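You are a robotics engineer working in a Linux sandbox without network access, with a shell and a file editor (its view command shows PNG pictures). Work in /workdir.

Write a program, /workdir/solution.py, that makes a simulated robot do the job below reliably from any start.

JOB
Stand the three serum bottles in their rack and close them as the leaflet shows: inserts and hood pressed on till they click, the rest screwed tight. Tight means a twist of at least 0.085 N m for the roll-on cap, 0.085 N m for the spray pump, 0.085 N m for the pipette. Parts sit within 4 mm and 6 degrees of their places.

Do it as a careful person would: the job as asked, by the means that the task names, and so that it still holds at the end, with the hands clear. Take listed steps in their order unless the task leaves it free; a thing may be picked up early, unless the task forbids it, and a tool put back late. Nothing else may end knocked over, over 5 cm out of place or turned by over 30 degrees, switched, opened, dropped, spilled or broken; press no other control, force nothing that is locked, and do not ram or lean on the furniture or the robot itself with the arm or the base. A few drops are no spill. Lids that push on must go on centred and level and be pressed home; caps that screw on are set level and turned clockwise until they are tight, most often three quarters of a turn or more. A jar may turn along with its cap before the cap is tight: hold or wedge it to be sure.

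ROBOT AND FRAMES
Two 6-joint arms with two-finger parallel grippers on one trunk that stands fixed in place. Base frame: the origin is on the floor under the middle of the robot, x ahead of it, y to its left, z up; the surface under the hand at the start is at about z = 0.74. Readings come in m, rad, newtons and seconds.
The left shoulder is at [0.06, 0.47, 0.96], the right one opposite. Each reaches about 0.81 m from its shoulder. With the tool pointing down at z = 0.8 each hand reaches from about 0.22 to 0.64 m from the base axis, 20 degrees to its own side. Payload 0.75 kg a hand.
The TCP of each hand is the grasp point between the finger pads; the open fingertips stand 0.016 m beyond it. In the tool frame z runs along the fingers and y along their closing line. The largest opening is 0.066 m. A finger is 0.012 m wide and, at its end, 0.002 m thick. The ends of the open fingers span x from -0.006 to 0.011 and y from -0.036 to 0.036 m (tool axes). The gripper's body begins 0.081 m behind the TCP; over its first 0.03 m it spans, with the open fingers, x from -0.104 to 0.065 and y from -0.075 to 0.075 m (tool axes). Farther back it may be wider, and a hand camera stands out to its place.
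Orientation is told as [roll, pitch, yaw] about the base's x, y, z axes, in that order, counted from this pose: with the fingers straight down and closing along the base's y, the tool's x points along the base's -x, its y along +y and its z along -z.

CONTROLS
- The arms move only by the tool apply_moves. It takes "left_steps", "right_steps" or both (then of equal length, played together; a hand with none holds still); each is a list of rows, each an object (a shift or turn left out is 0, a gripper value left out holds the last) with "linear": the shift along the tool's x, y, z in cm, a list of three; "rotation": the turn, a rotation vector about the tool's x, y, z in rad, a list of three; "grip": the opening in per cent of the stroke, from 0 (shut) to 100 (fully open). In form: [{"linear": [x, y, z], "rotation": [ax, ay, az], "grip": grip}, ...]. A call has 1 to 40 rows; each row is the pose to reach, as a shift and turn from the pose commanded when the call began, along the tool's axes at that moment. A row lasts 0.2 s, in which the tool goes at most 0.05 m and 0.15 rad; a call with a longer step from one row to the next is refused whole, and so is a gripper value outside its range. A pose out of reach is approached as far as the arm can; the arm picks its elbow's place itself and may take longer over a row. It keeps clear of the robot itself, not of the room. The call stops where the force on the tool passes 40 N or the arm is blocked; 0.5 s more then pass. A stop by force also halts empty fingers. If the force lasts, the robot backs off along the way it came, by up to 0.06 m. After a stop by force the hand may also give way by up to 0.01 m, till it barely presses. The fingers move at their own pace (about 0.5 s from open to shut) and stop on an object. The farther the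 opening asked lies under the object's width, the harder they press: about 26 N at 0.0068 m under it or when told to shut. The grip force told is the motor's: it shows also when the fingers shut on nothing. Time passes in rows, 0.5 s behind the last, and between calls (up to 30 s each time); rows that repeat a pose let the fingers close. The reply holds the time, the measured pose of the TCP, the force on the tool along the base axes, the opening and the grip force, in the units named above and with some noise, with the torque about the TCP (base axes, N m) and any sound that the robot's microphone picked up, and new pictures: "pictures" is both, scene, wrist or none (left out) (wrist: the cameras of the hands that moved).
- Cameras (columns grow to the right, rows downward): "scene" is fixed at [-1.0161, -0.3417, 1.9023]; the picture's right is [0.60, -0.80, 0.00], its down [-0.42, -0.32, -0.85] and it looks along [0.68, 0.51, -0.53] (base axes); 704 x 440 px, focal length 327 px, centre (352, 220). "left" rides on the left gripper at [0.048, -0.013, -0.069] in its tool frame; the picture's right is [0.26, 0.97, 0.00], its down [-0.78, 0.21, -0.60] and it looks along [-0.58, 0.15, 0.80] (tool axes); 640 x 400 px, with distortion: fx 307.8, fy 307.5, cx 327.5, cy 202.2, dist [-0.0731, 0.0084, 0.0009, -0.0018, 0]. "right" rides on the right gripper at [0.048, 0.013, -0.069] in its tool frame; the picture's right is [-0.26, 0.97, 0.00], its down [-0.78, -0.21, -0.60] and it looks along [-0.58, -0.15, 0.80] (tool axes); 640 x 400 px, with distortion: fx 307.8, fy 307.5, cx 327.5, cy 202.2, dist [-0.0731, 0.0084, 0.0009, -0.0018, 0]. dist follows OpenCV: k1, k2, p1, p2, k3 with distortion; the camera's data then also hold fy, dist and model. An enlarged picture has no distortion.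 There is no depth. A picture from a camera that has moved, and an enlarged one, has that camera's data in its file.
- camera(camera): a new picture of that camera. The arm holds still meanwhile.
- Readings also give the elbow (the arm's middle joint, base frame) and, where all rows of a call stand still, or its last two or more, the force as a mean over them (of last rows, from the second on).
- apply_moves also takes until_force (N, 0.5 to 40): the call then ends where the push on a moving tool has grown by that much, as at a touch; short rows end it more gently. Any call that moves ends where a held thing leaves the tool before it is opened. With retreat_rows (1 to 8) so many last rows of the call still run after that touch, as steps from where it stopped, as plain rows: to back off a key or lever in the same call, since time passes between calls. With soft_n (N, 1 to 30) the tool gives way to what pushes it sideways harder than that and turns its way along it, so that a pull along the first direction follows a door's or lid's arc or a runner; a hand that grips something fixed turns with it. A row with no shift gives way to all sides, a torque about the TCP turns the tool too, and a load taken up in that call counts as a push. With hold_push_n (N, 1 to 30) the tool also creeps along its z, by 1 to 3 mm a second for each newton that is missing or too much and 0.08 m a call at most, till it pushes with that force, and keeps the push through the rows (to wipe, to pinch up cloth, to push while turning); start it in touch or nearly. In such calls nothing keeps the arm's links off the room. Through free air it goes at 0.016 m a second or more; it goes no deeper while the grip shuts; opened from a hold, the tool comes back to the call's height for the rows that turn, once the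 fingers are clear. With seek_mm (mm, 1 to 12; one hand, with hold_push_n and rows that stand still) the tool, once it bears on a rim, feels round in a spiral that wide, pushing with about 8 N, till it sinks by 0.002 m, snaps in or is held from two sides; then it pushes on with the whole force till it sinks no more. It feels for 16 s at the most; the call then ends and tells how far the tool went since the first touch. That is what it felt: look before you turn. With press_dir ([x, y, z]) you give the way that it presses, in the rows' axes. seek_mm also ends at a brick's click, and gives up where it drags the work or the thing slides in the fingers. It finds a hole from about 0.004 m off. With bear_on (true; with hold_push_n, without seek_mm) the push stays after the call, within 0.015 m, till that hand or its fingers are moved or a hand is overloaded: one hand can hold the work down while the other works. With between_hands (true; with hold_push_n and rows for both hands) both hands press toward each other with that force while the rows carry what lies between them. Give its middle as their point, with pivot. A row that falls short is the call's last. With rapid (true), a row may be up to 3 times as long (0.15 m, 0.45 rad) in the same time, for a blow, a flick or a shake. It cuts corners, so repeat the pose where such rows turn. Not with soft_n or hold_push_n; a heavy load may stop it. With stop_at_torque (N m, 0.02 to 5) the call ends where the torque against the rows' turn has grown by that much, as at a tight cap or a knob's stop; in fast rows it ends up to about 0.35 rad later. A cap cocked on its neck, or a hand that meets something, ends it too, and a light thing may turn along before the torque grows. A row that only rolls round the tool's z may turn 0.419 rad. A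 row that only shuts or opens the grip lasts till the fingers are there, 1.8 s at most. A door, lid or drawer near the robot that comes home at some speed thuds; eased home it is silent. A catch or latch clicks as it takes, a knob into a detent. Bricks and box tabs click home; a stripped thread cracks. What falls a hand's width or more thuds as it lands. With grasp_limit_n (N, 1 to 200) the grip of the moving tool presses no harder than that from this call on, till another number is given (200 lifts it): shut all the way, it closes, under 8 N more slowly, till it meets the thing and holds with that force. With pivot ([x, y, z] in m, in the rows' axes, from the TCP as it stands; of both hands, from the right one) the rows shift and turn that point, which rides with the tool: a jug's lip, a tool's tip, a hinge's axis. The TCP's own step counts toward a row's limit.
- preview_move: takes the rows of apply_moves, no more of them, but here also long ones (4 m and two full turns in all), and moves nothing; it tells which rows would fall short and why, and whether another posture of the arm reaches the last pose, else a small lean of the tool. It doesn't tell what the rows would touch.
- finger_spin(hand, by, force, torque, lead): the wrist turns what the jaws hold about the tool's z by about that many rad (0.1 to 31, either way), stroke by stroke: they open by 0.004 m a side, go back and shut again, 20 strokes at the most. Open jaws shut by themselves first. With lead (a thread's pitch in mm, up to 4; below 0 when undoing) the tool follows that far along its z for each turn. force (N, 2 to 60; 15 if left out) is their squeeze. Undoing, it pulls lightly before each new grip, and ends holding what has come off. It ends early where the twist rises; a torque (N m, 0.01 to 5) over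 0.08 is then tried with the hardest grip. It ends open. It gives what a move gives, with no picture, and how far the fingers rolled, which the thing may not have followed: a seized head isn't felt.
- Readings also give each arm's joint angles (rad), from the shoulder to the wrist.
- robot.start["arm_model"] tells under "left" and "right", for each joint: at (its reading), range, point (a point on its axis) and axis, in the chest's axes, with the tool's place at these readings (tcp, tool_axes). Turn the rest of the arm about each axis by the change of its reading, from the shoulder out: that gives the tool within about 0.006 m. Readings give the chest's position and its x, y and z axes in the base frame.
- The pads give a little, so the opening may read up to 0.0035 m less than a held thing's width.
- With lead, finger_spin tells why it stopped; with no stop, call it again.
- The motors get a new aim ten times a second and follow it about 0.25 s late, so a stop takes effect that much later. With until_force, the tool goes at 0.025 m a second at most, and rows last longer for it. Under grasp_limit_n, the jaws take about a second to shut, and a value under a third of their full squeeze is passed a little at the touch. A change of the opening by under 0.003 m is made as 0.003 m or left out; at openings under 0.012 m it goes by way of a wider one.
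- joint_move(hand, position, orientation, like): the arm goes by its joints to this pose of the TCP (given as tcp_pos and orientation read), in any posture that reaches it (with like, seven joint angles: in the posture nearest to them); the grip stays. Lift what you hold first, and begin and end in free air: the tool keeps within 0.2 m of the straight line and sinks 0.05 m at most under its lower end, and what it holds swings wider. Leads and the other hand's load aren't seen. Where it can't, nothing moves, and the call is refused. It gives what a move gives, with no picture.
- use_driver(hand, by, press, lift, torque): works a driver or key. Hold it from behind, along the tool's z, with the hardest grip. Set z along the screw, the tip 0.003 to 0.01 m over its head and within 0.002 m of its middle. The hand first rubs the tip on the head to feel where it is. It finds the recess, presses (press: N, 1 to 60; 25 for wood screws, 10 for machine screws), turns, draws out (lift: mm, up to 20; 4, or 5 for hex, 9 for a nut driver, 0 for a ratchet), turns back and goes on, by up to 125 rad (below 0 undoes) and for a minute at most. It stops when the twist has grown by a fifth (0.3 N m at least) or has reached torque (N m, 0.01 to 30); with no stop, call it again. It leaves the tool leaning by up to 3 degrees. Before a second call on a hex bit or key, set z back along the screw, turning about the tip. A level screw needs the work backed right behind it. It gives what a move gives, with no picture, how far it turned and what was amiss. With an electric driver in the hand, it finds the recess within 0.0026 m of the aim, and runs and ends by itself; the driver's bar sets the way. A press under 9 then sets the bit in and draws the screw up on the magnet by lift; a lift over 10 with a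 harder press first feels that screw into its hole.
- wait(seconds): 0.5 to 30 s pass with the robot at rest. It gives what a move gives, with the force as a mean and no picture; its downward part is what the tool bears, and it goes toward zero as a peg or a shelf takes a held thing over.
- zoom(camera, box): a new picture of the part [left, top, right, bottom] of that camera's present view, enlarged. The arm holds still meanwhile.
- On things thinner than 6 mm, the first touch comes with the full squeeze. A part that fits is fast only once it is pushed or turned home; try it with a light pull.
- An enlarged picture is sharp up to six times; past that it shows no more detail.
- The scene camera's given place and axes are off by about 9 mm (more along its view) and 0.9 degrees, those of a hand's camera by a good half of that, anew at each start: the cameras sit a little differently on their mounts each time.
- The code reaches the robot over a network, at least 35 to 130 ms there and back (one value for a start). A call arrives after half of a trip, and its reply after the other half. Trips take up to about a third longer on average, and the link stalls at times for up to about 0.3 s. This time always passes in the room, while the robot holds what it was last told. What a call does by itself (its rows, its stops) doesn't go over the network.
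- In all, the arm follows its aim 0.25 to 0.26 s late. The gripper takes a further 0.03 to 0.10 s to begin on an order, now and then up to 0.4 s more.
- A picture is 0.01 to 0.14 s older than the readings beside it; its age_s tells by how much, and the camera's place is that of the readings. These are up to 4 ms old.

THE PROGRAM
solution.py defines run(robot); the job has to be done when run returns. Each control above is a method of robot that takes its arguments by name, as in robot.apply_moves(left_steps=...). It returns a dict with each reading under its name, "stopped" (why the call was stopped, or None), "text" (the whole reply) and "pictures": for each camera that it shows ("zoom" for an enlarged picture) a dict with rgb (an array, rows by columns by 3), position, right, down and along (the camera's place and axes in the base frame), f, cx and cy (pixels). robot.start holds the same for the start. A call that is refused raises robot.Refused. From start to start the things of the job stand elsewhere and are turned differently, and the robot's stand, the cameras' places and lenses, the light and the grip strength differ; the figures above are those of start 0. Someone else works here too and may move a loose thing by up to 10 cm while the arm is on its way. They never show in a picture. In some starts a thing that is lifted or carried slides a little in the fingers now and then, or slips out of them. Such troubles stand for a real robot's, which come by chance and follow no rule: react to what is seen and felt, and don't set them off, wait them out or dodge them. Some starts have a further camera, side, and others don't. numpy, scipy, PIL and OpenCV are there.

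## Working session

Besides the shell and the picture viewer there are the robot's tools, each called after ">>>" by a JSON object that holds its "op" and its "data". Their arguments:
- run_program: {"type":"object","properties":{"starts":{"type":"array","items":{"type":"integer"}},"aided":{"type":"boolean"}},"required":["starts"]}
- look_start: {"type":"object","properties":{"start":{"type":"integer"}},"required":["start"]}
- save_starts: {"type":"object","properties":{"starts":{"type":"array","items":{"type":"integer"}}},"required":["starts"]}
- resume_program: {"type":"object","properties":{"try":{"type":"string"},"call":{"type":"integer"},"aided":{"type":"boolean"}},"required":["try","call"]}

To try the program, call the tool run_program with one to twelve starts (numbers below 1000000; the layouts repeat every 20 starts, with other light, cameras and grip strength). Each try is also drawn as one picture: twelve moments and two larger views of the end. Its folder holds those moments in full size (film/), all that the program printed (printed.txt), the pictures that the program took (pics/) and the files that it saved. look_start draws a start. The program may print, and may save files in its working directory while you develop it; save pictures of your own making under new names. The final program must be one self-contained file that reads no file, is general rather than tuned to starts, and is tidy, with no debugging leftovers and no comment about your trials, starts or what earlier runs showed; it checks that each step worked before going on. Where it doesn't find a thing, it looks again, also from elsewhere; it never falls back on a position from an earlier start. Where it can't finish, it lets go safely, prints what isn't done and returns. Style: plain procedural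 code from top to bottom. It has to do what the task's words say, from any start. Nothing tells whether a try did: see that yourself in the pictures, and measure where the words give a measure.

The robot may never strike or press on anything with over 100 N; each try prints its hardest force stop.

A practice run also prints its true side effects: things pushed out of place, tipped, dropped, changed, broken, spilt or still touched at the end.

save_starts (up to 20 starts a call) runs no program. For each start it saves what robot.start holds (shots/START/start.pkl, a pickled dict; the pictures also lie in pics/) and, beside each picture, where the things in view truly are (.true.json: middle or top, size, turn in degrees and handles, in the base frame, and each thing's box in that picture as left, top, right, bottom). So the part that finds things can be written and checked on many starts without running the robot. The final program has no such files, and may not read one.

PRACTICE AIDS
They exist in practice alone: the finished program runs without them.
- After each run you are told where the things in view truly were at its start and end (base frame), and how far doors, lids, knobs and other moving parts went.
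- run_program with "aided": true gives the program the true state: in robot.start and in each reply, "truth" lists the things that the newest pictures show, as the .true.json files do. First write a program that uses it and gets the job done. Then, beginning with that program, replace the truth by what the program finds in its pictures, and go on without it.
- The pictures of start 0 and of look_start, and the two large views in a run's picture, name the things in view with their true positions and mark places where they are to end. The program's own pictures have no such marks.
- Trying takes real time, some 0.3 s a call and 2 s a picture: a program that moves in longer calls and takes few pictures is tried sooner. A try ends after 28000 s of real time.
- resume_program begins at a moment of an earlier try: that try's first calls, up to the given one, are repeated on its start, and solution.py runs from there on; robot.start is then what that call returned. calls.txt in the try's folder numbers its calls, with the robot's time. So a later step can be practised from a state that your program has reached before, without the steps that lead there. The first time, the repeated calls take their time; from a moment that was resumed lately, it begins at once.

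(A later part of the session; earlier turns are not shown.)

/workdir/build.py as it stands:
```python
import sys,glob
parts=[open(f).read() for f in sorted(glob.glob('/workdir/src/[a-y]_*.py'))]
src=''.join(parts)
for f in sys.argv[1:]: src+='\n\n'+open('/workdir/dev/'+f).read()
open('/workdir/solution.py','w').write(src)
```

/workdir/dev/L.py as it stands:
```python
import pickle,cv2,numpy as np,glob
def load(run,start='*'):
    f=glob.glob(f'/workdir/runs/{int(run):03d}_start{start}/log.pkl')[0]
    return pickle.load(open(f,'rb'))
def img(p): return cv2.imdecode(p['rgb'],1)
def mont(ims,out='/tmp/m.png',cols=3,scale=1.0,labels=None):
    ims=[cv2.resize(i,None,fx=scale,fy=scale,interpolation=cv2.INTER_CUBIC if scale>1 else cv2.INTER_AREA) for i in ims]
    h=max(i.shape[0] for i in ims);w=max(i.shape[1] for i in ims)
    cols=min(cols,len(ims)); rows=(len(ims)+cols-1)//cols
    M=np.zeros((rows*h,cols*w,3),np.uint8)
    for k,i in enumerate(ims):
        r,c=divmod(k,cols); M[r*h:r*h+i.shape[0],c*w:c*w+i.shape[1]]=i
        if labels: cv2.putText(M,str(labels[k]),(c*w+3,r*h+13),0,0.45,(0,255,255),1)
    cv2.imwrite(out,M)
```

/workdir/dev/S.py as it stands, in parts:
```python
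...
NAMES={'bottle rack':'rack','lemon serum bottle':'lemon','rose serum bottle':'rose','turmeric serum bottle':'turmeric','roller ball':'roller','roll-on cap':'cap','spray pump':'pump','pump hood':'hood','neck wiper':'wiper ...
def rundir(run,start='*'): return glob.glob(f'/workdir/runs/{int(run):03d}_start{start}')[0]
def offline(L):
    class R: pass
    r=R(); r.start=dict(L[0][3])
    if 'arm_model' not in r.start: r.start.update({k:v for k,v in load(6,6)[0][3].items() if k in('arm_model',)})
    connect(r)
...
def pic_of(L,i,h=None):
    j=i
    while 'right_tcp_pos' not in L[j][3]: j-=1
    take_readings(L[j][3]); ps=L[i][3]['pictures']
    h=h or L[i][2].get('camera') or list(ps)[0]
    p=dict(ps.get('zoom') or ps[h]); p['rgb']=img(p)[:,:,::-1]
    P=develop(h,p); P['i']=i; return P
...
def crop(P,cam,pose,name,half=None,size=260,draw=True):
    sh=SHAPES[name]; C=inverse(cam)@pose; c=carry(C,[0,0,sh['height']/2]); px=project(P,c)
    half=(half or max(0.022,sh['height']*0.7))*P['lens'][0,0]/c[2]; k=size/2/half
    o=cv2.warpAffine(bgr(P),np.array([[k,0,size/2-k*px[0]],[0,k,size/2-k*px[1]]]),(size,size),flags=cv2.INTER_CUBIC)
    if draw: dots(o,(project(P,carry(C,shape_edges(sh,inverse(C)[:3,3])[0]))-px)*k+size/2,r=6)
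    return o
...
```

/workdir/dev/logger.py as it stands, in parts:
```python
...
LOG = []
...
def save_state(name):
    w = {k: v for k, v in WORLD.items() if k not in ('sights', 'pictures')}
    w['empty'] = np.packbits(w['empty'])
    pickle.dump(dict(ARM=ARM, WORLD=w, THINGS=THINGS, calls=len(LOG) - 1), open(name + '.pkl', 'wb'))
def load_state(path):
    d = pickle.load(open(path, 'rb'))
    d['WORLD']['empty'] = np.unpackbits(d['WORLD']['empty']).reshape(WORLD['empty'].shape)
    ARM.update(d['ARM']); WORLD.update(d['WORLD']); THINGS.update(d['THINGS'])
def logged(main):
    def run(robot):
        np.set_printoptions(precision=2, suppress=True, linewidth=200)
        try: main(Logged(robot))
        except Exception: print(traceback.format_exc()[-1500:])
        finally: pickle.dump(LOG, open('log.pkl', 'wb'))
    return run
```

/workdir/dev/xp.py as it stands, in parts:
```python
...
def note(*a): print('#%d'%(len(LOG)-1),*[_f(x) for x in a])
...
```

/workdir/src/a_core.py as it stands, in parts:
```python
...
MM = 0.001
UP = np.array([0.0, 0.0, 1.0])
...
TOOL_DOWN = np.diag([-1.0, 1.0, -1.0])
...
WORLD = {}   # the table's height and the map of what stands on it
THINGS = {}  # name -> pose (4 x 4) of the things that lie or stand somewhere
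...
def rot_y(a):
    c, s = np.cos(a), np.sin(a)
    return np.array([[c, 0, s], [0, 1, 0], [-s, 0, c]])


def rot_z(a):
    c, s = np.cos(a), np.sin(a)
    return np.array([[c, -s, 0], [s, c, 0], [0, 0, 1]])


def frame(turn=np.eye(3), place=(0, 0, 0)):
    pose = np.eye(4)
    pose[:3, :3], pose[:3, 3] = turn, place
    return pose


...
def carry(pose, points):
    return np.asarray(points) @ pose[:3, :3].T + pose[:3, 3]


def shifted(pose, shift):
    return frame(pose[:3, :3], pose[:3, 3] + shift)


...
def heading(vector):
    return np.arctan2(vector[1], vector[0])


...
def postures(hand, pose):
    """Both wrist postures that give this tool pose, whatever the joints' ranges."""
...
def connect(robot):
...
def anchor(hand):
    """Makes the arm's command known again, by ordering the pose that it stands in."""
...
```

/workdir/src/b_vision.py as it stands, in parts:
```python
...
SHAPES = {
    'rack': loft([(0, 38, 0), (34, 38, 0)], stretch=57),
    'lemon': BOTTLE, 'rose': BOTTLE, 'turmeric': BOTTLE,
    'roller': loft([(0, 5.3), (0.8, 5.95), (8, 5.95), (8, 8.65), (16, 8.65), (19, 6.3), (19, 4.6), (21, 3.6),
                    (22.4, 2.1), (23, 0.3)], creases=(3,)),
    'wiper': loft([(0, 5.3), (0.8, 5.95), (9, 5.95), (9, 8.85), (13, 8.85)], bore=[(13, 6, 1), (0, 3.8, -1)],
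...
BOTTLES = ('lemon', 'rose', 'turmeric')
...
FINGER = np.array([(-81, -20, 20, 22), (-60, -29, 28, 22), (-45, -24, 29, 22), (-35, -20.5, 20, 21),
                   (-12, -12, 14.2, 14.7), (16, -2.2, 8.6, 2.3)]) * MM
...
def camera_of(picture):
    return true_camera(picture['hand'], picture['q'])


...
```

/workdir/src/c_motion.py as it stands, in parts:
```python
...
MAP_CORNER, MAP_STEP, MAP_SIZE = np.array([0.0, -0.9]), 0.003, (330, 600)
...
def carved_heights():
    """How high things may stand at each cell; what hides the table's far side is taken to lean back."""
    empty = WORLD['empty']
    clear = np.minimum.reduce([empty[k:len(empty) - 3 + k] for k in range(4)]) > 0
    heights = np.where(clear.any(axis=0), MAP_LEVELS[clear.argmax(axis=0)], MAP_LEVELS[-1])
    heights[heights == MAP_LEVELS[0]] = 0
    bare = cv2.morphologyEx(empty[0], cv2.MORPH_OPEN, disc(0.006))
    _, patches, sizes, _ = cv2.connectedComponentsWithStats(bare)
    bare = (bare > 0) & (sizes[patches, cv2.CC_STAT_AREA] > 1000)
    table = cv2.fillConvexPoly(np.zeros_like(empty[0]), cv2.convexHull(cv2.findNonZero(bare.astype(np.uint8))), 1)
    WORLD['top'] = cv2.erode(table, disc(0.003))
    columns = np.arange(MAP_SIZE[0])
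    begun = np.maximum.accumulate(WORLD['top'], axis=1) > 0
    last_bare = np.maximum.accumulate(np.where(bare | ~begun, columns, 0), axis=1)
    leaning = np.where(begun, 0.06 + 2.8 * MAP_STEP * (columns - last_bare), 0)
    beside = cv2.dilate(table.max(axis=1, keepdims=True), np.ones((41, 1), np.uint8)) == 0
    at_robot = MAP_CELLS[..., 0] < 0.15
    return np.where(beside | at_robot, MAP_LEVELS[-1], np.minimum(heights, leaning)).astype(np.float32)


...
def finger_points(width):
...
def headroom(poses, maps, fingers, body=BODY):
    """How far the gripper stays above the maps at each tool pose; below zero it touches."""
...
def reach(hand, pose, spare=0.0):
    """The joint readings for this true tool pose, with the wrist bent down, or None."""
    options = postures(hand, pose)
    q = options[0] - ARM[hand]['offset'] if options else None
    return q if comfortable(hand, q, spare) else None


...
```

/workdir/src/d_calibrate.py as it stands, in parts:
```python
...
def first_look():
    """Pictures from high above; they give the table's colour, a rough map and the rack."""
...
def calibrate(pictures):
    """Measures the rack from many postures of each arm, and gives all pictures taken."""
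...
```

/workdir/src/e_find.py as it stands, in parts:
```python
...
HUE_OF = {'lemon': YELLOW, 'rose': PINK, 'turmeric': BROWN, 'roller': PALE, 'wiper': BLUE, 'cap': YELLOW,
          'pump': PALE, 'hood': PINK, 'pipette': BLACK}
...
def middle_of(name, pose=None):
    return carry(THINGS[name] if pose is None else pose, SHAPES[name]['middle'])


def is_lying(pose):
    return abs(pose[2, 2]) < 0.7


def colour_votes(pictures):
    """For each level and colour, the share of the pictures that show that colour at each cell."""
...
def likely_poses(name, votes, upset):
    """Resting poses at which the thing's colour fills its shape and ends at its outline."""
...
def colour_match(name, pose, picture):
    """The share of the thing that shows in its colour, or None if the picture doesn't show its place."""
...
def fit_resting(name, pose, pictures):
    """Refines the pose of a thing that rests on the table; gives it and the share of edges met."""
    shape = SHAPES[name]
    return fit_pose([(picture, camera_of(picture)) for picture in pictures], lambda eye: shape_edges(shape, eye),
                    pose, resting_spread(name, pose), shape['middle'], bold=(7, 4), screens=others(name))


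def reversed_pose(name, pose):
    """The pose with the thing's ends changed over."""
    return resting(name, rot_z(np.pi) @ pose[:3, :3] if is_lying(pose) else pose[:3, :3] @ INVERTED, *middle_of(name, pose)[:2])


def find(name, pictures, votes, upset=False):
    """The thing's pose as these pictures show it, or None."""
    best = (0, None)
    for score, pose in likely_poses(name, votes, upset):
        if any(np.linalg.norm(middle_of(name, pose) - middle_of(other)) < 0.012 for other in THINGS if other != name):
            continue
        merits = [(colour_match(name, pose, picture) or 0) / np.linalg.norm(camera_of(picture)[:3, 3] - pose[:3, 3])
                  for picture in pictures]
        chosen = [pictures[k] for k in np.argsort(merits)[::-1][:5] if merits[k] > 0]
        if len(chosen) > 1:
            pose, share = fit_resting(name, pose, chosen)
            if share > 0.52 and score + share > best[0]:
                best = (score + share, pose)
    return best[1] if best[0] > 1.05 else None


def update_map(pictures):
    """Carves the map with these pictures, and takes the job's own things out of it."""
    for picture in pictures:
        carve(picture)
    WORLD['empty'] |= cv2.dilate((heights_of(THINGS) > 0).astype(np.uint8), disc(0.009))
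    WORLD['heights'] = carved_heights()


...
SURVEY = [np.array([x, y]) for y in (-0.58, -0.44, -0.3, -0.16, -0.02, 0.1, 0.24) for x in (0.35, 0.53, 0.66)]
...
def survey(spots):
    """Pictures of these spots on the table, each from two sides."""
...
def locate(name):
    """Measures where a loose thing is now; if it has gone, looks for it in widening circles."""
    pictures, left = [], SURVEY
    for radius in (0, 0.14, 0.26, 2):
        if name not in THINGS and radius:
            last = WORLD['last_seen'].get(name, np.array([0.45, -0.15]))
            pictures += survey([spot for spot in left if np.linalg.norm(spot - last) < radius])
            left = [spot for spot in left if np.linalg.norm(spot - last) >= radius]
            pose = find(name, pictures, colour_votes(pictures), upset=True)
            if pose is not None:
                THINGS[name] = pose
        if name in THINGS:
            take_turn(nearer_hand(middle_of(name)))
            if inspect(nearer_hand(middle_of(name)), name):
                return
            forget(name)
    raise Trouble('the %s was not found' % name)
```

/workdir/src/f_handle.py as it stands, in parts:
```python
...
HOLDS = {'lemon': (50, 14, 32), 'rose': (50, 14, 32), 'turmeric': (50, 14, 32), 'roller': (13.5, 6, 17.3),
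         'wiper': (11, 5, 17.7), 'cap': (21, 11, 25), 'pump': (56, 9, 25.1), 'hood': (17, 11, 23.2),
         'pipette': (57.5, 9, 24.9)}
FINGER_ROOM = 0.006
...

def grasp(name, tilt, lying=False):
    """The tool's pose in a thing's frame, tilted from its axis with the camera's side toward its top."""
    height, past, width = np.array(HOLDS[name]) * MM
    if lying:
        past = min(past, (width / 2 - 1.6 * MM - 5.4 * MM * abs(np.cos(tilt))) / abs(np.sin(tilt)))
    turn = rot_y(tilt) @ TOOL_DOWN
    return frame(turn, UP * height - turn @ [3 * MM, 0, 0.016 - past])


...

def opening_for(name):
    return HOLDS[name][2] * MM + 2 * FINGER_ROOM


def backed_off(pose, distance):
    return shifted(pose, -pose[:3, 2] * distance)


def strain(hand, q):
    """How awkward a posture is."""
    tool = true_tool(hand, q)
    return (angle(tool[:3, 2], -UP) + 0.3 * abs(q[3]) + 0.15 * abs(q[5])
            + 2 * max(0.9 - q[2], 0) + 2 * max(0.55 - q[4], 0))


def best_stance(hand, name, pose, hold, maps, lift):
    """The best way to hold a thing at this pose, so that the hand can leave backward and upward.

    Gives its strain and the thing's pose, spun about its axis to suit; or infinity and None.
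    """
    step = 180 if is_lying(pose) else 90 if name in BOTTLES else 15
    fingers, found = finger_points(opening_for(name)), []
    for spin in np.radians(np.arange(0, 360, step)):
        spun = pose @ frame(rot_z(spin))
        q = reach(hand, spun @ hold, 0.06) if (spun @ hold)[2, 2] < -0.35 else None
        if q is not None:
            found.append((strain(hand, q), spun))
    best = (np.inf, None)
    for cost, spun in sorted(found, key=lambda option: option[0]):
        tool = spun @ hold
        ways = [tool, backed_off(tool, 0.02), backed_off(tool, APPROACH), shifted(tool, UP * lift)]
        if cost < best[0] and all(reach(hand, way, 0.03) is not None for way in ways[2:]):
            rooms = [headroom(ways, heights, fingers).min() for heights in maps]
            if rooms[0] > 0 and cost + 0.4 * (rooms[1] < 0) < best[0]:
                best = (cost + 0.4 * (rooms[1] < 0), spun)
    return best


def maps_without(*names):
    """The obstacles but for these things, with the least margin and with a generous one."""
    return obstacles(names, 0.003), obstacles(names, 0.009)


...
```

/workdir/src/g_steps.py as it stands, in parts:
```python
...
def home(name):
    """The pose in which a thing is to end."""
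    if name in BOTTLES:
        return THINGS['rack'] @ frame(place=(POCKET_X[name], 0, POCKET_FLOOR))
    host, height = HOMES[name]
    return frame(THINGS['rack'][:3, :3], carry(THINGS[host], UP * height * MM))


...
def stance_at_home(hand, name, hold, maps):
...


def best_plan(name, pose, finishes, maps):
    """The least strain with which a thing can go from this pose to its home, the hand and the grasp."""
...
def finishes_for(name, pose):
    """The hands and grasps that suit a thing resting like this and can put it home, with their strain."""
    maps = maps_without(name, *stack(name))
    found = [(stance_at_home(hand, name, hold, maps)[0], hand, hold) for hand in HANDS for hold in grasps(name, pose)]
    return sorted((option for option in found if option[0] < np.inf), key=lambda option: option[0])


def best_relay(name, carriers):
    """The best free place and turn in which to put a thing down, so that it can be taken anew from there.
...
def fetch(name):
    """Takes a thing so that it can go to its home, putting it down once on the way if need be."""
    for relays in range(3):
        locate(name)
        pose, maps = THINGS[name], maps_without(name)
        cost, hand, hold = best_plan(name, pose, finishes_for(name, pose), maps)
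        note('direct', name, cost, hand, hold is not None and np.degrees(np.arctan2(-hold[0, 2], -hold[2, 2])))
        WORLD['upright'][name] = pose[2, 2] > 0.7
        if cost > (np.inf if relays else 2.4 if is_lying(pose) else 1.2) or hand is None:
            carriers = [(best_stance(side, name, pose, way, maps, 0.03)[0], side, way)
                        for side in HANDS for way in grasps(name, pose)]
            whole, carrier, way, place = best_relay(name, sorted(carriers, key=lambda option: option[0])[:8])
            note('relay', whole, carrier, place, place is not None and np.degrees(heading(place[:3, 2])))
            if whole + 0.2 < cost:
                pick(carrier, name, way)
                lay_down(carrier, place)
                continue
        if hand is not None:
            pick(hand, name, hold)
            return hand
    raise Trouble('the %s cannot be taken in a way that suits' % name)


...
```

```bash
cd /workdir; python3 - <<'E'
p='/workdir/src/c_motion.py'; s=open(p).read()
s=s.replace("np.where(begun, 0.06 + 2.8 * MAP_STEP * (columns - last_bare), 0)","np.where(begun, np.maximum(0.065, 0.015 + 1.7 * MAP_STEP * (columns - last_bare)), 0)")
open(p,'w').write(s)
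p='/workdir/src/f_handle.py'; s=open(p).read()
old=s[s.index("def grasp(name"):s.index("def opening_for(")]
new='''def grasp(name, tilt, roll=None):
    """The tool's pose in a thing's frame, tilted from its axis with the camera's side toward its top.

    With roll the grasp is shallow enough to take the thing lying, with the hand rolled so far about it.
    """
    height, past, width = np.array(HOLDS[name]) * MM
    if roll is not None:
        spare = width / 2 - 1.6 * MM - (width / 2 + FINGER_ROOM + FINGER[-1, 3]) * np.sin(roll)
        past = min(past, (spare / np.cos(roll) - 5.4 * MM * abs(np.cos(tilt))) / abs(np.sin(tilt)))
    turn = rot_y(tilt) @ TOOL_DOWN
    return frame(turn, UP * height - turn @ [3 * MM, 0, 0.016 - past]) if past > 2.2 * MM else None


def grasps(name, pose, steepest=180):
    """The grasps that suit a thing which rests in this pose, each with a mark against a shallow one."""
    if is_lying(pose):
        tilts, rolls = (45, 50, 55, 60, 65, 75, 90, 105, 115, 125, 135), (0,) if name in BOTTLES else (0, 0.15, 0.3)
    else:
        tilts, rolls = (0, 10, 20, 30, 45) if pose[2, 2] > 0 else (135,), (None,)
    found = [(2 * (roll or 0), grasp(name, np.radians(tilt), roll)) for roll in rolls
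             for tilt in sorted({s * t for t in tilts for s in (1, -1) if t <= steepest})]
    return [(mark, hold) for mark, hold in found if hold is not None]


'''
s=s.replace(old,new)
old=s[s.index("    step = 180 if is_lying(pose)"):s.index("        spun = pose @ frame(rot_z(spin))")]
new='''    spins = np.arange(0, 2 * np.pi, np.pi / 2 if name in BOTTLES else np.pi / 12)
    if is_lying(pose):
        pose = pose @ frame(rot_z(heading(-pose[2])))
        spins = np.add.outer((0, np.pi), (0,) if name in BOTTLES else (0, 0.15, -0.15, 0.3, -0.3)).ravel()
    fingers, found = finger_points(opening_for(name)), []
    for spin in spins:
'''
s=s.replace(old,new)
s=s.replace("found.append((strain(hand, q), spun))","found.append((strain(hand, q) + abs((spun @ hold)[2, 1]), spun))")
open(p,'w').write(s)
p='/workdir/src/g_steps.py'; s=open(p).read()
s=s.replace("""    found = [(stance_at_home(hand, name, hold, maps)[0], hand, hold) for hand in HANDS for hold in grasps(name, pose)]
    return sorted((option for option in found if option[0] < np.inf), key=lambda option: option[0])
""","""    return ranked((mark + stance_at_home(hand, name, hold, maps)[0], hand, hold)
                  for hand in HANDS for mark, hold in grasps(name, pose, 65))


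def ranked(options):
    return sorted((option for option in options if option[0] < np.inf), key=lambda option: option[0])
""")
s=s.replace("""            carriers = [(best_stance(side, name, pose, way, maps, 0.03)[0], side, way)
                        for side in HANDS for way in grasps(name, pose)]
            whole, carrier, way, place = best_relay(name, sorted(carriers, key=lambda option: option[0])[:8])
""","""            whole, carrier, way, place = best_relay(name, ranked(
                (mark + best_stance(side, name, pose, way, maps, 0.03)[0], side, way)
                for side in HANDS for mark, way in grasps(name, pose))[:8])
""")
open(p,'w').write(s)
E
cd dev; cat > p1.py <<'E'
from S import *
exec(open('xp.py').read())
import sys
for st in (3,1):
  L=load(8,st); offline(L); load_state('sv%d.pkl'%st); WORLD['heights']=carved_heights()
  t=time.time(); tl=lambda g: None if g is None else round(np.degrees(np.arctan2(-g[0,2],-g[2,2])))
  for n in BOTTLES+('roller','wiper','cap','pump','hood','pipette'):
    pose=THINGS[n]; maps=maps_without(n)
    f=finishes_for(n,THINGS[n]); c,h,hold=best_plan(n,THINGS[n],f,maps); WORLD['upright'][n]=pose[2,2]>.7
    carriers = ranked((m+best_stance(side, n, pose, way, maps, 0.03)[0], side, way) for side in HANDS for m,way in grasps(n, pose))
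    whole, carrier, way, place = best_relay(n, carriers[:8])
    note(n,len(f),c,h,tl(hold),'relay',len(carriers),whole,carrier,place,place is not None and np.degrees(heading(place[:3,2])),tl(way),round(time.time()-t,1))
    THINGS[n]=home(n); WORLD['placed'].append(n)
E
python3 p1.py
```

```text
#-1 lemon 9 0.23 right 0 relay 9 0.24 right [429.0,-516.0,740.1] 0.0000 0 2.20
#-1 rose 9 0.19 right 0 relay 16 0.20 right [375.0,-495.0,740.1] 0.0000 0 4.10
#-1 turmeric 9 3.16 right -45 relay 8 0.65 left [360.0,3.0,740.1] 0.0000 -10 6.20
#-1 roller 12 inf None None relay 0 inf None None False None 12.90
#-1 wiper 9 1.39 right -30 relay 11 0.19 left [312.0,-33.0,740.1] 0.0000 0 18.50
#-1 cap 25 inf None None relay 10 3.00 right [463.0,-475.0,752.5] 3.46 -90 25.10
#-1 pump 26 inf None None relay 26 3.08 right [395.3,-458.2,752.6] -1.10 -90 31.20
#-1 hood 9 0.0260 right 0 relay 14 0.0368 right [600.0,-516.0,740.1] 0.0000 0 38.40
#-1 pipette 47 3.00 right 65 relay 12 3.51 right [520.3,-43.8,752.5] -179.00 75 43.70
#-1 lemon 10 1.02 right -10 relay 7 1.40 right [576.0,-513.0,739.1] 0.0000 -10 3.20
#-1 rose 8 1.59 right -20 relay 12 1.47 right [342.0,-21.0,739.1] 0.0000 0 6.40
#-1 turmeric 6 inf None None relay 7 2.20 right [342.0,21.0,739.1] 0.0000 0 8.90
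#-1 roller 24 2.51 right -55 relay 33 2.75 right [326.9,-72.7,747.7] 57.91 -90 14.30
#-1 wiper 8 1.52 left -30 relay 11 0.86 right [315.0,-36.0,739.1] 0.0000 0 22.40
#-1 cap 52 3.00 right 65 relay 29 3.40 right [437.3,-501.4,751.6] 22.25 -90 27.60
#-1 pump 51 3.04 right -60 relay 38 2.92 right [344.5,-219.4,751.6] 97.46 -90 31.00
#-1 hood 10 1.15 right -20 relay 15 1.86 left [417.0,24.0,739.1] 0.0000 -20 46.30
#-1 pipette 26 inf None None relay 20 3.30 right [297.0,-145.2,751.5] 72.66 -90 49.20
```

```bash
cd /workdir/dev; cat > p2.py <<'E'
from S import *
exec(open('xp.py').read())
L=load(8,3); offline(L); load_state('sv3.pkl'); WORLD['heights']=carved_heights()
for n in BOTTLES: THINGS[n]=home(n); WORLD['placed'].append(n)
n='roller'
maps=maps_without(n); T=THINGS[n]; print(n,middle_of(n)*1000,np.degrees(heading(T[:3,2])))
for t in (100,105,110,115,125,-100,-105,-115,-125):
        for sp in (0,np.pi):
            tool=T@frame(rot_z(sp))@grasp(n,np.radians(t),0)
            if tool[2,2]>-0.35: continue
            qs=postures('right',tool); fingers=finger_points(opening_for(n))
            print('  ',t,qs[0] if qs else None,reach('right',tool,0.06) is not None,reach('right',backed_off(tool,0.045),0.03) is not None,[(headroom([tool],m,fingers)[0]*1000).round(1) for m in (maps[0],(maps[0][0],maps[0][1]*0))])
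E
python3 p2.py | sed 's/np.float64//g'
```

```text
roller [ 577.25 -125.23  747.82] 29.943157711691345
   100 [ 0.59  1.15  0.68 -0.01  1.17 -3.07] False False [(-11.7), (1.0)]
   105 [ 0.59  1.05  0.88 -0.02  0.97 -3.06] False False [(-22.2), (0.8)]
   110 [ 0.6   0.98  1.04 -0.03  0.79 -3.05] False False [(-33.1), (0.8)]
   115 [ 0.6   0.93  1.16 -0.05  0.63 -3.03] False False [(-44.4), (0.8)]
   125 [ 0.6   0.87  1.36 -0.14  0.32 -2.94] False False [(-68.1), (-0.2)]
   -100 [ 0.59  1.19  0.58 -0.01  1.22  0.07] False True [(-25.0), (0.9)]
   -105 [ 0.59  1.08  0.82 -0.02  1.    0.08] True True [(-31.9), (0.7)]
   -115 [ 0.6   0.95  1.12 -0.05  0.66  0.11] True True [(-45.5), (0.6)]
   -125 [ 0.6   0.88  1.34 -0.13  0.34  0.19] True True [(-60.6), (0.6)]
```

```bash
cd /workdir; python3 - <<'E'
p='/workdir/src/e_find.py'; s=open(p).read()
s=s.replace("""            if pose is not None:
                THINGS[name] = pose
        if name in THINGS:""","""            if pose is not None:
                THINGS[name] = pose
                update_map(pictures)
        if name in THINGS:""")
s+='''

def take_stock():
    """Calibrates the arms, maps the table and finds the things of the job."""
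    for hand in HANDS:
        anchor(hand)
    pictures = calibrate(first_look())
    WORLD['empty'][:] = 0
    update_map(pictures)
    closer = survey([spot for spot in SURVEY if -0.5 < spot[1] < 0.2 and spot[0] < 0.6])
    votes = colour_votes(pictures + closer)
    for name in HUE_OF:
        pose = find(name, pictures + closer, votes)
        if pose is not None:
            THINGS[name] = pose
    update_map(closer)
'''
open(p,'w').write(s)
E
cat > dev/e1.py <<'E'
def main(robot):
    connect(robot); take_stock(); save_state('st')
    print(len(LOG)-1,'cpu %.0f'%time.process_time(),'missing',[n for n in HUE_OF if n not in THINGS])
run=logged(main)
E
python3 build.py logger.py xp.py e1.py
```

```text
(no output)
```

>>> {"op": "run_program", "data": {"starts": [20,22,24,25,27,29], "aided": true}}

```text
start 20: the program ran to its end; ended at 351 s after 134 calls; force stops 0; side effects: none; picture: runs/017_start20/film.png
truly, at the start (base frame, m): bottle rack middle [0.594, -0.198, 0.757], turned 148.0 degrees; lemon serum bottle middle [0.571, 0.103, 0.776], turned -77.0 degrees; rose serum bottle middle [0.456, -0.215, 0.776], turned 6.0 degrees; turmeric serum bottle middle [0.576, -0.033, 0.776], turned 145.0 degrees; roller ball middle [0.435, -0.26, 0.749], turned 10.0 degrees; roll-on cap middle [0.515, -0.024, 0.753], turned 141.0 degrees; spray pump middle [0.399, -0.103, 0.753], turned 169.0 degrees; pump hood middle [0.403, -0.329, 0.753], turned -41.0 degrees; neck wiper middle [0.399, 0.027, 0.746], turned -159.0 degrees; pipette middle [0.653, -0.415, 0.753], turned 30.0 degrees; honey pot middle [0.45, 0.165, 0.766], turned -90.0 degrees; juice beaker middle [0.45, 0.245, 0.765], turned -90.0 degrees; flour pot middle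 [0.54, 0.165, 0.763], turned -90.0 degrees; strainer middle [0.55, 0.245, 0.75], turned -90.0 degrees; cork stopper middle [0.625, 0.165, 0.75], turned -90.0 degrees; pipette block middle [0.56, -0.34, 0.766], turned -90.0 degrees
truly, at the end (base frame, m): bottle rack middle [0.594, -0.198, 0.757], turned 148.0 degrees; lemon serum bottle middle [0.571, 0.103, 0.776], turned -77.0 degrees; rose serum bottle middle [0.456, -0.215, 0.776], turned 6.0 degrees; turmeric serum bottle middle [0.576, -0.033, 0.776], turned 145.0 degrees; roller ball middle [0.435, -0.26, 0.749], turned 10.0 degrees; roll-on cap middle [0.515, -0.024, 0.753], turned 141.0 degrees; spray pump middle [0.399, -0.103, 0.753], turned 169.0 degrees; pump hood middle [0.403, -0.329, 0.753], turned -41.0 degrees; neck wiper middle [0.399, 0.027, 0.746], turned -159.0 degrees; pipette middle [0.653, -0.415, 0.753], turned 30.0 degrees; flour pot middle [0.54, 0.165, 0.763], turned -90.0 degrees; strainer middle [0.55, 0.245, 0.75], turned -90.0 degrees; cork stopper middle [0.625, 0.165, 0.75], turned -90.0 degrees; reamer cone middle [0.65, 0.245, 0.764], turned -90.0 degrees; honey pot middle [0.45, 0.165, 0.766], turned -90.0 degrees; juice beaker middle [0.45, 0.245, 0.765], turned -90.0 degrees
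134 cpu 30 missing ['pipette']

start 22: the program ran to its end; ended at 414 s after 136 calls; force stops 0; side effects: none; picture: runs/017_start22/film.png
truly, at the start (base frame, m): bottle rack middle [0.451, -0.126, 0.757], turned 95.0 degrees; lemon serum bottle middle [0.534, -0.083, 0.776], turned 173.0 degrees; rose serum bottle middle [0.487, 0.017, 0.776], turned 109.0 degrees; turmeric serum bottle middle [0.312, -0.165, 0.776], turned 172.0 degrees; roller ball middle [0.579, -0.028, 0.749], turned 48.0 degrees; roll-on cap middle [0.583, -0.189, 0.753], turned 36.0 degrees; spray pump middle [0.31, -0.058, 0.753], turned 128.0 degrees; pump hood middle [0.406, -0.412, 0.753], turned -9.0 degrees; pipette middle [0.396, 0.016, 0.753], turned 176.0 degrees; pipette block middle [0.46, -0.34, 0.766], turned -90.0 degrees; honey pot middle [0.35, 0.165, 0.766], turned -90.0 degrees; flour pot middle [0.44, 0.165, 0.763], turned -90.0 degrees; juice beaker middle [0.35, 0.245, 0.765], turned -90.0 degrees; strainer middle [0.45, 0.245, 0.75], turned -90.0 degrees; cork stopper middle [0.525, 0.165, 0.75], turned -90.0 degrees; serum leaflet middle [0.745, -0.146, 0.873], turned -83.0 degrees
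truly, at the end (base frame, m): bottle rack middle [0.451, -0.126, 0.757], turned 95.0 degrees; lemon serum bottle middle [0.534, -0.083, 0.776], turned 173.0 degrees; rose serum bottle middle [0.487, 0.017, 0.776], turned 109.0 degrees; turmeric serum bottle middle [0.312, -0.165, 0.776], turned 172.0 degrees; roller ball middle [0.579, -0.028, 0.749], turned 48.0 degrees; roll-on cap middle [0.583, -0.189, 0.753], turned 36.0 degrees; spray pump middle [0.31, -0.058, 0.753], turned 128.0 degrees; pump hood middle [0.406, -0.412, 0.753], turned -9.0 degrees; neck wiper middle [0.347, -0.268, 0.746], turned -7.0 degrees; pipette middle [0.396, 0.016, 0.753], turned 176.0 degrees; reamer cone middle [0.55, 0.245, 0.764], turned -90.0 degrees; cork stopper middle [0.525, 0.165, 0.75], turned -90.0 degrees; flour pot middle [0.44, 0.165, 0.763], turned -90.0 degrees; strainer middle [0.45, 0.245, 0.75], turned -90.0 degrees; honey pot middle [0.35, 0.165, 0.766], turned -90.0 degrees; juice beaker middle [0.35, 0.245, 0.765], turned -90.0 degrees
136 cpu 30 missing ['hood']

start 24: the program ran to its end; ended at 377 s after 133 calls; force stops 0; side effects: none; picture: runs/017_start24/film.png
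truly, at the start (base frame, m): bottle rack middle [0.438, -0.201, 0.757], turned 103.0 degrees; lemon serum bottle middle [0.401, 0.107, 0.776], turned -173.0 degrees; rose serum bottle middle [0.582, -0.175, 0.776], turned -65.0 degrees; turmeric serum bottle middle [0.321, -0.072, 0.776], turned -49.0 degrees; roll-on cap middle [0.487, -0.062, 0.753], turned 114.0 degrees; spray pump middle [0.571, -0.268, 0.753], turned -55.0 degrees; pump hood middle [0.577, 0.002, 0.753], turned -47.0 degrees; neck wiper middle [0.312, -0.182, 0.746], turned 7.0 degrees; pipette middle [0.522, -0.445, 0.753], turned 87.0 degrees; honey pot middle [0.35, 0.165, 0.766], turned -90.0 degrees; flour pot middle [0.44, 0.165, 0.763], turned -90.0 degrees; pipette block middle [0.46, -0.34, 0.766], turned -90.0 degrees; juice beaker middle [0.35, 0.245, 0.765], turned -90.0 degrees; cork stopper middle [0.525, 0.165, 0.75], turned -90.0 degrees; strainer middle [0.45, 0.245, 0.75], turned -90.0 degrees; reamer cone middle [0.55, 0.245, 0.764], turned -90.0 degrees
truly, at the end (base frame, m): bottle rack middle [0.438, -0.201, 0.757], turned 103.0 degrees; lemon serum bottle middle [0.401, 0.107, 0.776], turned -173.0 degrees; rose serum bottle middle [0.582, -0.175, 0.776], turned -65.0 degrees; turmeric serum bottle middle [0.321, -0.072, 0.776], turned -49.0 degrees; roller ball middle [0.276, -0.02, 0.749], turned 99.0 degrees; roll-on cap middle [0.487, -0.062, 0.753], turned 114.0 degrees; spray pump middle [0.571, -0.268, 0.753], turned -55.0 degrees; pump hood middle [0.577, 0.002, 0.753], turned -47.0 degrees; neck wiper middle [0.312, -0.182, 0.746], turned 7.0 degrees; pipette middle [0.522, -0.445, 0.753], turned 87.0 degrees; reamer cone middle [0.55, 0.245, 0.764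], turned -90.0 degrees; cork stopper middle [0.525, 0.165, 0.75], turned -90.0 degrees; flour pot middle [0.44, 0.165, 0.763], turned -90.0 degrees; strainer middle [0.45, 0.245, 0.75], turned -90.0 degrees; honey pot middle [0.35, 0.165, 0.766], turned -90.0 degrees; juice beaker middle [0.35, 0.245, 0.765], turned -90.0 degrees
133 cpu 30 missing []

start 25: the program ran to its end; ended at 377 s after 138 calls; force stops 0; side effects: none; picture: runs/017_start25/film.png
truly, at the start (base frame, m): bottle rack middle [0.483, -0.101, 0.757], turned -104.0 degrees; lemon serum bottle middle [0.308, -0.215, 0.776], turned -90.0 degrees; rose serum bottle middle [0.583, 0.021, 0.776], turned -120.0 degrees; turmeric serum bottle middle [0.473, -0.263, 0.776], turned 2.0 degrees; roller ball middle [0.368, -0.004, 0.749], turned 139.0 degrees; roll-on cap middle [0.394, -0.422, 0.753], turned 158.0 degrees; spray pump middle [0.341, -0.118, 0.753], turned -133.0 degrees; pump hood middle [0.327, 0.059, 0.753], turned -77.0 degrees; neck wiper middle [0.383, -0.211, 0.746], turned -8.0 degrees; pipette middle [0.37, -0.273, 0.753], turned -13.0 degrees; pipette block middle [0.46, -0.34, 0.766], turned -90.0 degrees; honey pot middle [0.35, 0.165, 0.766], turned -90.0 degrees; flour pot middle [0.44, 0.165, 0.763], turned -90.0 degrees; juice beaker middle [0.35, 0.245, 0.765], turned -90.0 degrees; strainer middle [0.45, 0.245, 0.75], turned -90.0 degrees; cork stopper middle [0.525, 0.165, 0.75], turned -90.0 degrees
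truly, at the end (base frame, m): bottle rack middle [0.483, -0.101, 0.757], turned -104.0 degrees; lemon serum bottle middle [0.308, -0.215, 0.776], turned -90.0 degrees; rose serum bottle middle [0.583, 0.021, 0.776], turned -120.0 degrees; turmeric serum bottle middle [0.473, -0.263, 0.776], turned 2.0 degrees; roller ball middle [0.368, -0.004, 0.749], turned 139.0 degrees; roll-on cap middle [0.394, -0.422, 0.753], turned 158.0 degrees; spray pump middle [0.341, -0.118, 0.753], turned -133.0 degrees; pump hood middle [0.327, 0.059, 0.753], turned -77.0 degrees; neck wiper middle [0.383, -0.211, 0.746], turned -8.0 degrees; pipette middle [0.37, -0.273, 0.753], turned -13.0 degrees; reamer cone middle [0.55, 0.245, 0.764], turned -90.0 degrees; cork stopper middle [0.525, 0.165, 0.75], turned -90.0 degrees; flour pot middle [0.44, 0.165, 0.763], turned -90.0 degrees; strainer middle [0.45, 0.245, 0.75], turned -90.0 degrees; honey pot middle [0.35, 0.165, 0.766], turned -90.0 degrees; juice beaker middle [0.35, 0.245, 0.765], turned -90.0 degrees
138 cpu 31 missing []

start 27: the program ran to its end; ended at 394 s after 139 calls; force stops 0; side effects: none; picture: runs/017_start27/film.png
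truly, at the start (base frame, m): bottle rack middle [0.57, -0.235, 0.757], turned -87.0 degrees; lemon serum bottle middle [0.44, -0.201, 0.776], turned -62.0 degrees; rose serum bottle middle [0.531, 0.057, 0.776], turned 154.0 degrees; turmeric serum bottle middle [0.592, -0.005, 0.776], turned -41.0 degrees; roller ball middle [0.496, -0.264, 0.749], turned 144.0 degrees; roll-on cap middle [0.417, -0.456, 0.753], turned 102.0 degrees; spray pump middle [0.428, -0.103, 0.753], turned -65.0 degrees; pump hood middle [0.671, -0.23, 0.753], turned 151.0 degrees; neck wiper middle [0.501, -0.136, 0.746], turned 101.0 degrees; pipette middle [0.675, -0.305, 0.753], turned 28.0 degrees; honey pot middle [0.45, 0.115, 0.766], turned -90.0 degrees; juice beaker middle [0.45, 0.195, 0.765], turned -90.0 degrees; flour pot middle [0.54, 0.115, 0.763], turned -90.0 degrees; strainer middle [0.55, 0.195, 0.75], turned -90.0 degrees; cut lemon middle [0.425, 0.301, 0.757], turned -90.0 degrees; cork stopper middle [0.625, 0.115, 0.75], turned -90.0 degrees
truly, at the end (base frame, m): bottle rack middle [0.57, -0.235, 0.757], turned -87.0 degrees; lemon serum bottle middle [0.44, -0.201, 0.776], turned -62.0 degrees; rose serum bottle middle [0.531, 0.057, 0.776], turned 154.0 degrees; turmeric serum bottle middle [0.592, -0.005, 0.776], turned -41.0 degrees; roller ball middle [0.496, -0.264, 0.749], turned 144.0 degrees; roll-on cap middle [0.417, -0.456, 0.753], turned 102.0 degrees; spray pump middle [0.428, -0.103, 0.753], turned -65.0 degrees; pump hood middle [0.671, -0.23, 0.753], turned 151.0 degrees; neck wiper middle [0.501, -0.136, 0.746], turned 101.0 degrees; pipette middle [0.675, -0.305, 0.753], turned 28.0 degrees; strainer middle [0.55, 0.195, 0.75], turned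 -90.0 degrees; reamer cone middle [0.65, 0.195, 0.764], turned -90.0 degrees; flour pot middle [0.54, 0.115, 0.763], turned -90.0 degrees; juice beaker middle [0.45, 0.195, 0.765], turned -90.0 degrees; cork stopper middle [0.625, 0.115, 0.75], turned -90.0 degrees; honey pot middle [0.45, 0.115, 0.766], turned -90.0 degrees
139 cpu 30 missing ['turmeric']

start 29: the program ran to its end; ended at 387 s after 137 calls; force stops 0; side effects: none; picture: runs/017_start29/film.png
truly, at the start (base frame, m): bottle rack middle [0.494, -0.145, 0.757], turned 75.0 degrees; lemon serum bottle middle [0.372, -0.001, 0.776], turned -40.0 degrees; rose serum bottle middle [0.321, 0.101, 0.776], turned -102.0 degrees; turmeric serum bottle middle [0.329, -0.079, 0.776], turned 9.0 degrees; roll-on cap middle [0.599, -0.011, 0.753], turned -50.0 degrees; spray pump middle [0.61, -0.331, 0.753], turned 88.0 degrees; neck wiper middle [0.309, 0.02, 0.746], turned -2.0 degrees; pipette middle [0.38, -0.165, 0.753], turned -101.0 degrees; pipette block middle [0.46, -0.34, 0.766], turned -90.0 degrees; honey pot middle [0.35, 0.165, 0.766], turned -90.0 degrees; flour pot middle [0.44, 0.165, 0.763], turned -90.0 degrees; juice beaker middle [0.35, 0.245, 0.765], turned -90.0 degrees; cork stopper middle [0.525, 0.165, 0.75], turned -90.0 degrees; strainer middle [0.45, 0.245, 0.75], turned -90.0 degrees; reamer cone middle [0.55, 0.245, 0.764], turned -90.0 degrees; serum leaflet middle [0.759, -0.227, 0.873], turned -85.0 degrees
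truly, at the end (base frame, m): bottle rack middle [0.494, -0.145, 0.757], turned 75.0 degrees; lemon serum bottle middle [0.372, -0.001, 0.776], turned -40.0 degrees; rose serum bottle middle [0.321, 0.101, 0.776], turned -102.0 degrees; turmeric serum bottle middle [0.329, -0.079, 0.776], turned 9.0 degrees; roller ball middle [0.344, -0.285, 0.749], turned 149.0 degrees; roll-on cap middle [0.599, -0.011, 0.753], turned -50.0 degrees; spray pump middle [0.61, -0.331, 0.753], turned 88.0 degrees; pump hood middle [0.307, -0.194, 0.753], turned -120.0 degrees; neck wiper middle [0.309, 0.02, 0.746], turned -2.0 degrees; pipette middle [0.38, -0.165, 0.753], turned -101.0 degrees; reamer cone middle [0.55, 0.245, 0.764], turned -90.0 degrees; cork stopper middle [0.525, 0.165, 0.75], turned -90.0 degrees; flour pot middle [0.44, 0.165, 0.763], turned -90.0 degrees; strainer middle [0.45, 0.245, 0.75], turned -90.0 degrees; honey pot middle [0.35, 0.165, 0.766], turned -90.0 degrees; juice beaker middle [0.35, 0.245, 0.765], turned -90.0 degrees
137 cpu 31 missing []
```

```bash
cd /workdir; ls runs | tail -7; df -h . | tail -1
```

```text
016_start3
017_start20
017_start22
017_start24
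017_start25
017_start27
017_start29
/dev/vda        252G  2.0G   80G   3% /
```

```bash
cd /workdir/dev; cat >> S.py <<'E'
exec(open('/workdir/dev/xp.py').read())
def restore(run,st,name='st'):
    L=load(run,st); offline(L); load_state(rundir(run,st)+'/'+name+'.pkl'); return L
def all_pics(L,upto=None,frm=1):
    return [pic_of(L,i) for i in range(frm,upto or len(L)) if L[i][0]=='apply_moves' and L[i][3]['pictures']]
def truths(L,upto=None):
    T={}
    for l in L[:upto]:
        for t in l[3].get('truth') or []:
            if t['name'] in NAMES: T[NAMES[t['name']]]=t
    return T
E
cat > p3.py <<'E'
from S import *
ims=[]
for st,n in ((20,'pipette'),(22,'hood'),(27,'turmeric')):
    L=restore(17,st); T=truths(L); P=all_pics(L); votes=colour_votes(P); c=np.array(T[n]['centre'])
    print(st,n,c,[(k,(middle_of(k)-T[k]['centre']).round(3)*1000) for k in THINGS if np.linalg.norm(middle_of(k)-T[k]['centre'])>0.008 and k not in('pipette',)])
    for score,pose in likely_poses(n,votes,False)[:3]:
        merits = [(colour_match(n, pose, p) or 0) / np.linalg.norm(camera_of(p)[:3, 3] - pose[:3, 3]) for p in P]
        chosen = [P[k] for k in np.argsort(merits)[::-1][:5] if merits[k] > 0]
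        pose2,share=fit_resting(n,pose,chosen); print('   ',round(score,2),round(share,2),middle_of(n,pose2)*1000,len(chosen))
        if np.linalg.norm(middle_of(n,pose2)-c)<0.04: ims+=[crop(p,camera_of(p),pose2,n,size=200) for p in chosen]
mont(ims,cols=5)
E
python3 p3.py
```

```text
20 pipette [ 0.65 -0.41  0.75] []
    0.36 0.24 [ 683.95 -393.13  749.94] 5
    0.33 0.19 [ 690.97 -408.76  751.13] 5
    0.32 0.29 [ 664.8  -410.74  749.67] 5
22 hood [ 0.41 -0.41  0.75] []
    0.19 0.71 [ 402.41 -412.39  751.43] 5
    0.15 0.41 [508.49  38.83 750.64] 5
27 turmeric [ 0.59 -0.01  0.78] []
    0.56 0.4 [593.18   0.72 777.97] 5
    0.42 0.22 [624.53 120.3  776.92] 5
```

View /tmp/m.png

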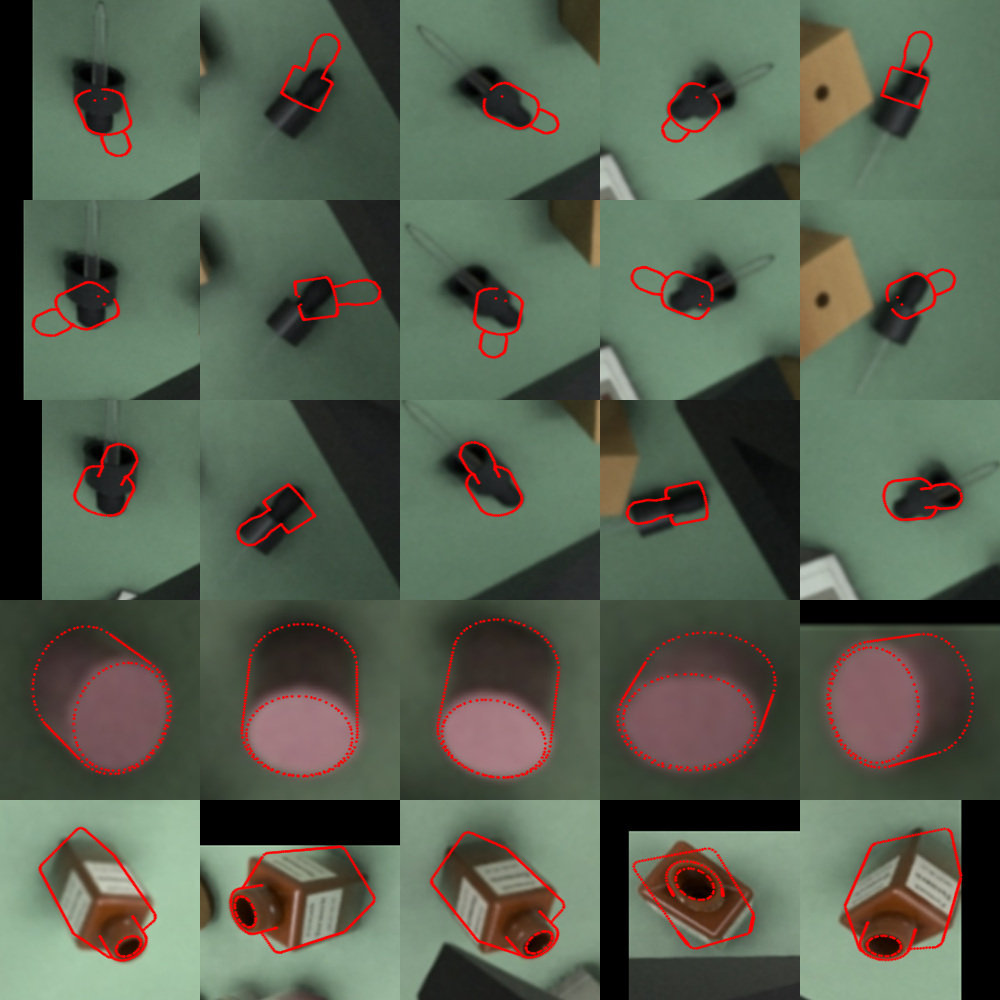

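```bash
cd /workdir; python3 - <<'E'
p='/workdir/src/e_find.py'; s=open(p).read()
old=s[s.index("def find("):s.index("def update_map(")]
new='''def poses_around(name, pose):
    """Further poses to start a fit from."""
    if is_lying(pose):
        return [shifted(way, way[:3, 2] * along) for way in (pose, reversed_pose(name, pose))
                for along in np.array([-0.3, -0.15, 0, 0.15]) * SHAPES[name]['height']]
    if name in BOTTLES:
        return [pose @ frame(rot_z(turn)) for turn in np.radians([-36, -18, 18, 36])]
    return [reversed_pose(name, pose)]


def find(name, pictures, votes, upset=False):
    """The thing's pose as these pictures show it, or None."""
    candidates = []
    for score, pose in likely_poses(name, votes, upset):
        merits = [(colour_match(name, pose, picture) or 0) / np.linalg.norm(camera_of(picture)[:3, 3] - pose[:3, 3])
                  for picture in pictures]
        chosen = [pictures[k] for k in np.argsort(merits)[::-1][:5] if merits[k] > 0]
        if len(chosen) > 1 and all(np.linalg.norm(middle_of(name, pose) - middle_of(other)) > 0.012
                                   for other in THINGS if other != name):
            candidates.append((score, pose, chosen))
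    best = (0, None)
    for thorough in (False, True):
        for score, rough, chosen in candidates[:5 if thorough else None]:
            for start in poses_around(name, rough) if thorough else [rough]:
                pose, share = fit_resting(name, start, chosen)
                if share > 0.52 and score / 2 + share > best[0]:
                    best = (score / 2 + share, pose)
        if best[0] > 0.9:
            break
    return best[1] if best[0] > 0.74 else None


'''
s=s.replace(old,new); open(p,'w').write(s)
E
cd dev; cat > p3.py <<'E'
from S import *
import sys
for st in map(int,sys.argv[1:]):
    L=restore(17,st); T=truths(L); P=all_pics(L); votes=colour_votes(P); t=time.time(); out=[]
    for n in HUE_OF: THINGS.pop(n,None)
    for n in HUE_OF:
        p=find(n,P,votes)
        if p is not None: THINGS[n]=p
        out.append((n,None if p is None else round(1000*np.linalg.norm(carry(p,UP*SHAPES[n]['height']/2)-T[n]['centre']),1)))
    print(st,*['%s %s'%o for o in out],round(time.time()-t))
    save_state(rundir(17,st)+'/st2')
E
(python3 p3.py 20 22 24 & python3 p3.py 25 27 29; wait)
```

```text
25 lemon 4.6 rose 7.5 turmeric 5.6 roller 5.9 wiper 5.3 cap 5.2 pump 5.0 hood 5.6 pipette 5.3 13
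27 lemon 4.9 rose 5.0 turmeric 5.9 roller 6.0 wiper 5.7 cap 5.1 pump 5.2 hood 6.7 pipette 6.4 14
29 lemon 2.5 rose 2.4 turmeric 2.8 roller 3.2 wiper 1.5 cap 5.4 pump 5.3 hood 2.4 pipette 2.8 14
20 lemon 4.3 rose 4.3 turmeric 5.4 roller 4.0 wiper 1.7 cap 4.6 pump 2.5 hood 3.8 pipette 6.0 17
22 lemon 5.9 rose 6.7 turmeric 6.2 roller 6.4 wiper 4.6 cap 6.3 pump 6.8 hood 3.9 pipette 5.9 14
24 lemon 4.4 rose 6.4 turmeric 6.7 roller 6.4 wiper 6.2 cap 6.5 pump 7.1 hood 6.7 pipette 7.4 17
```

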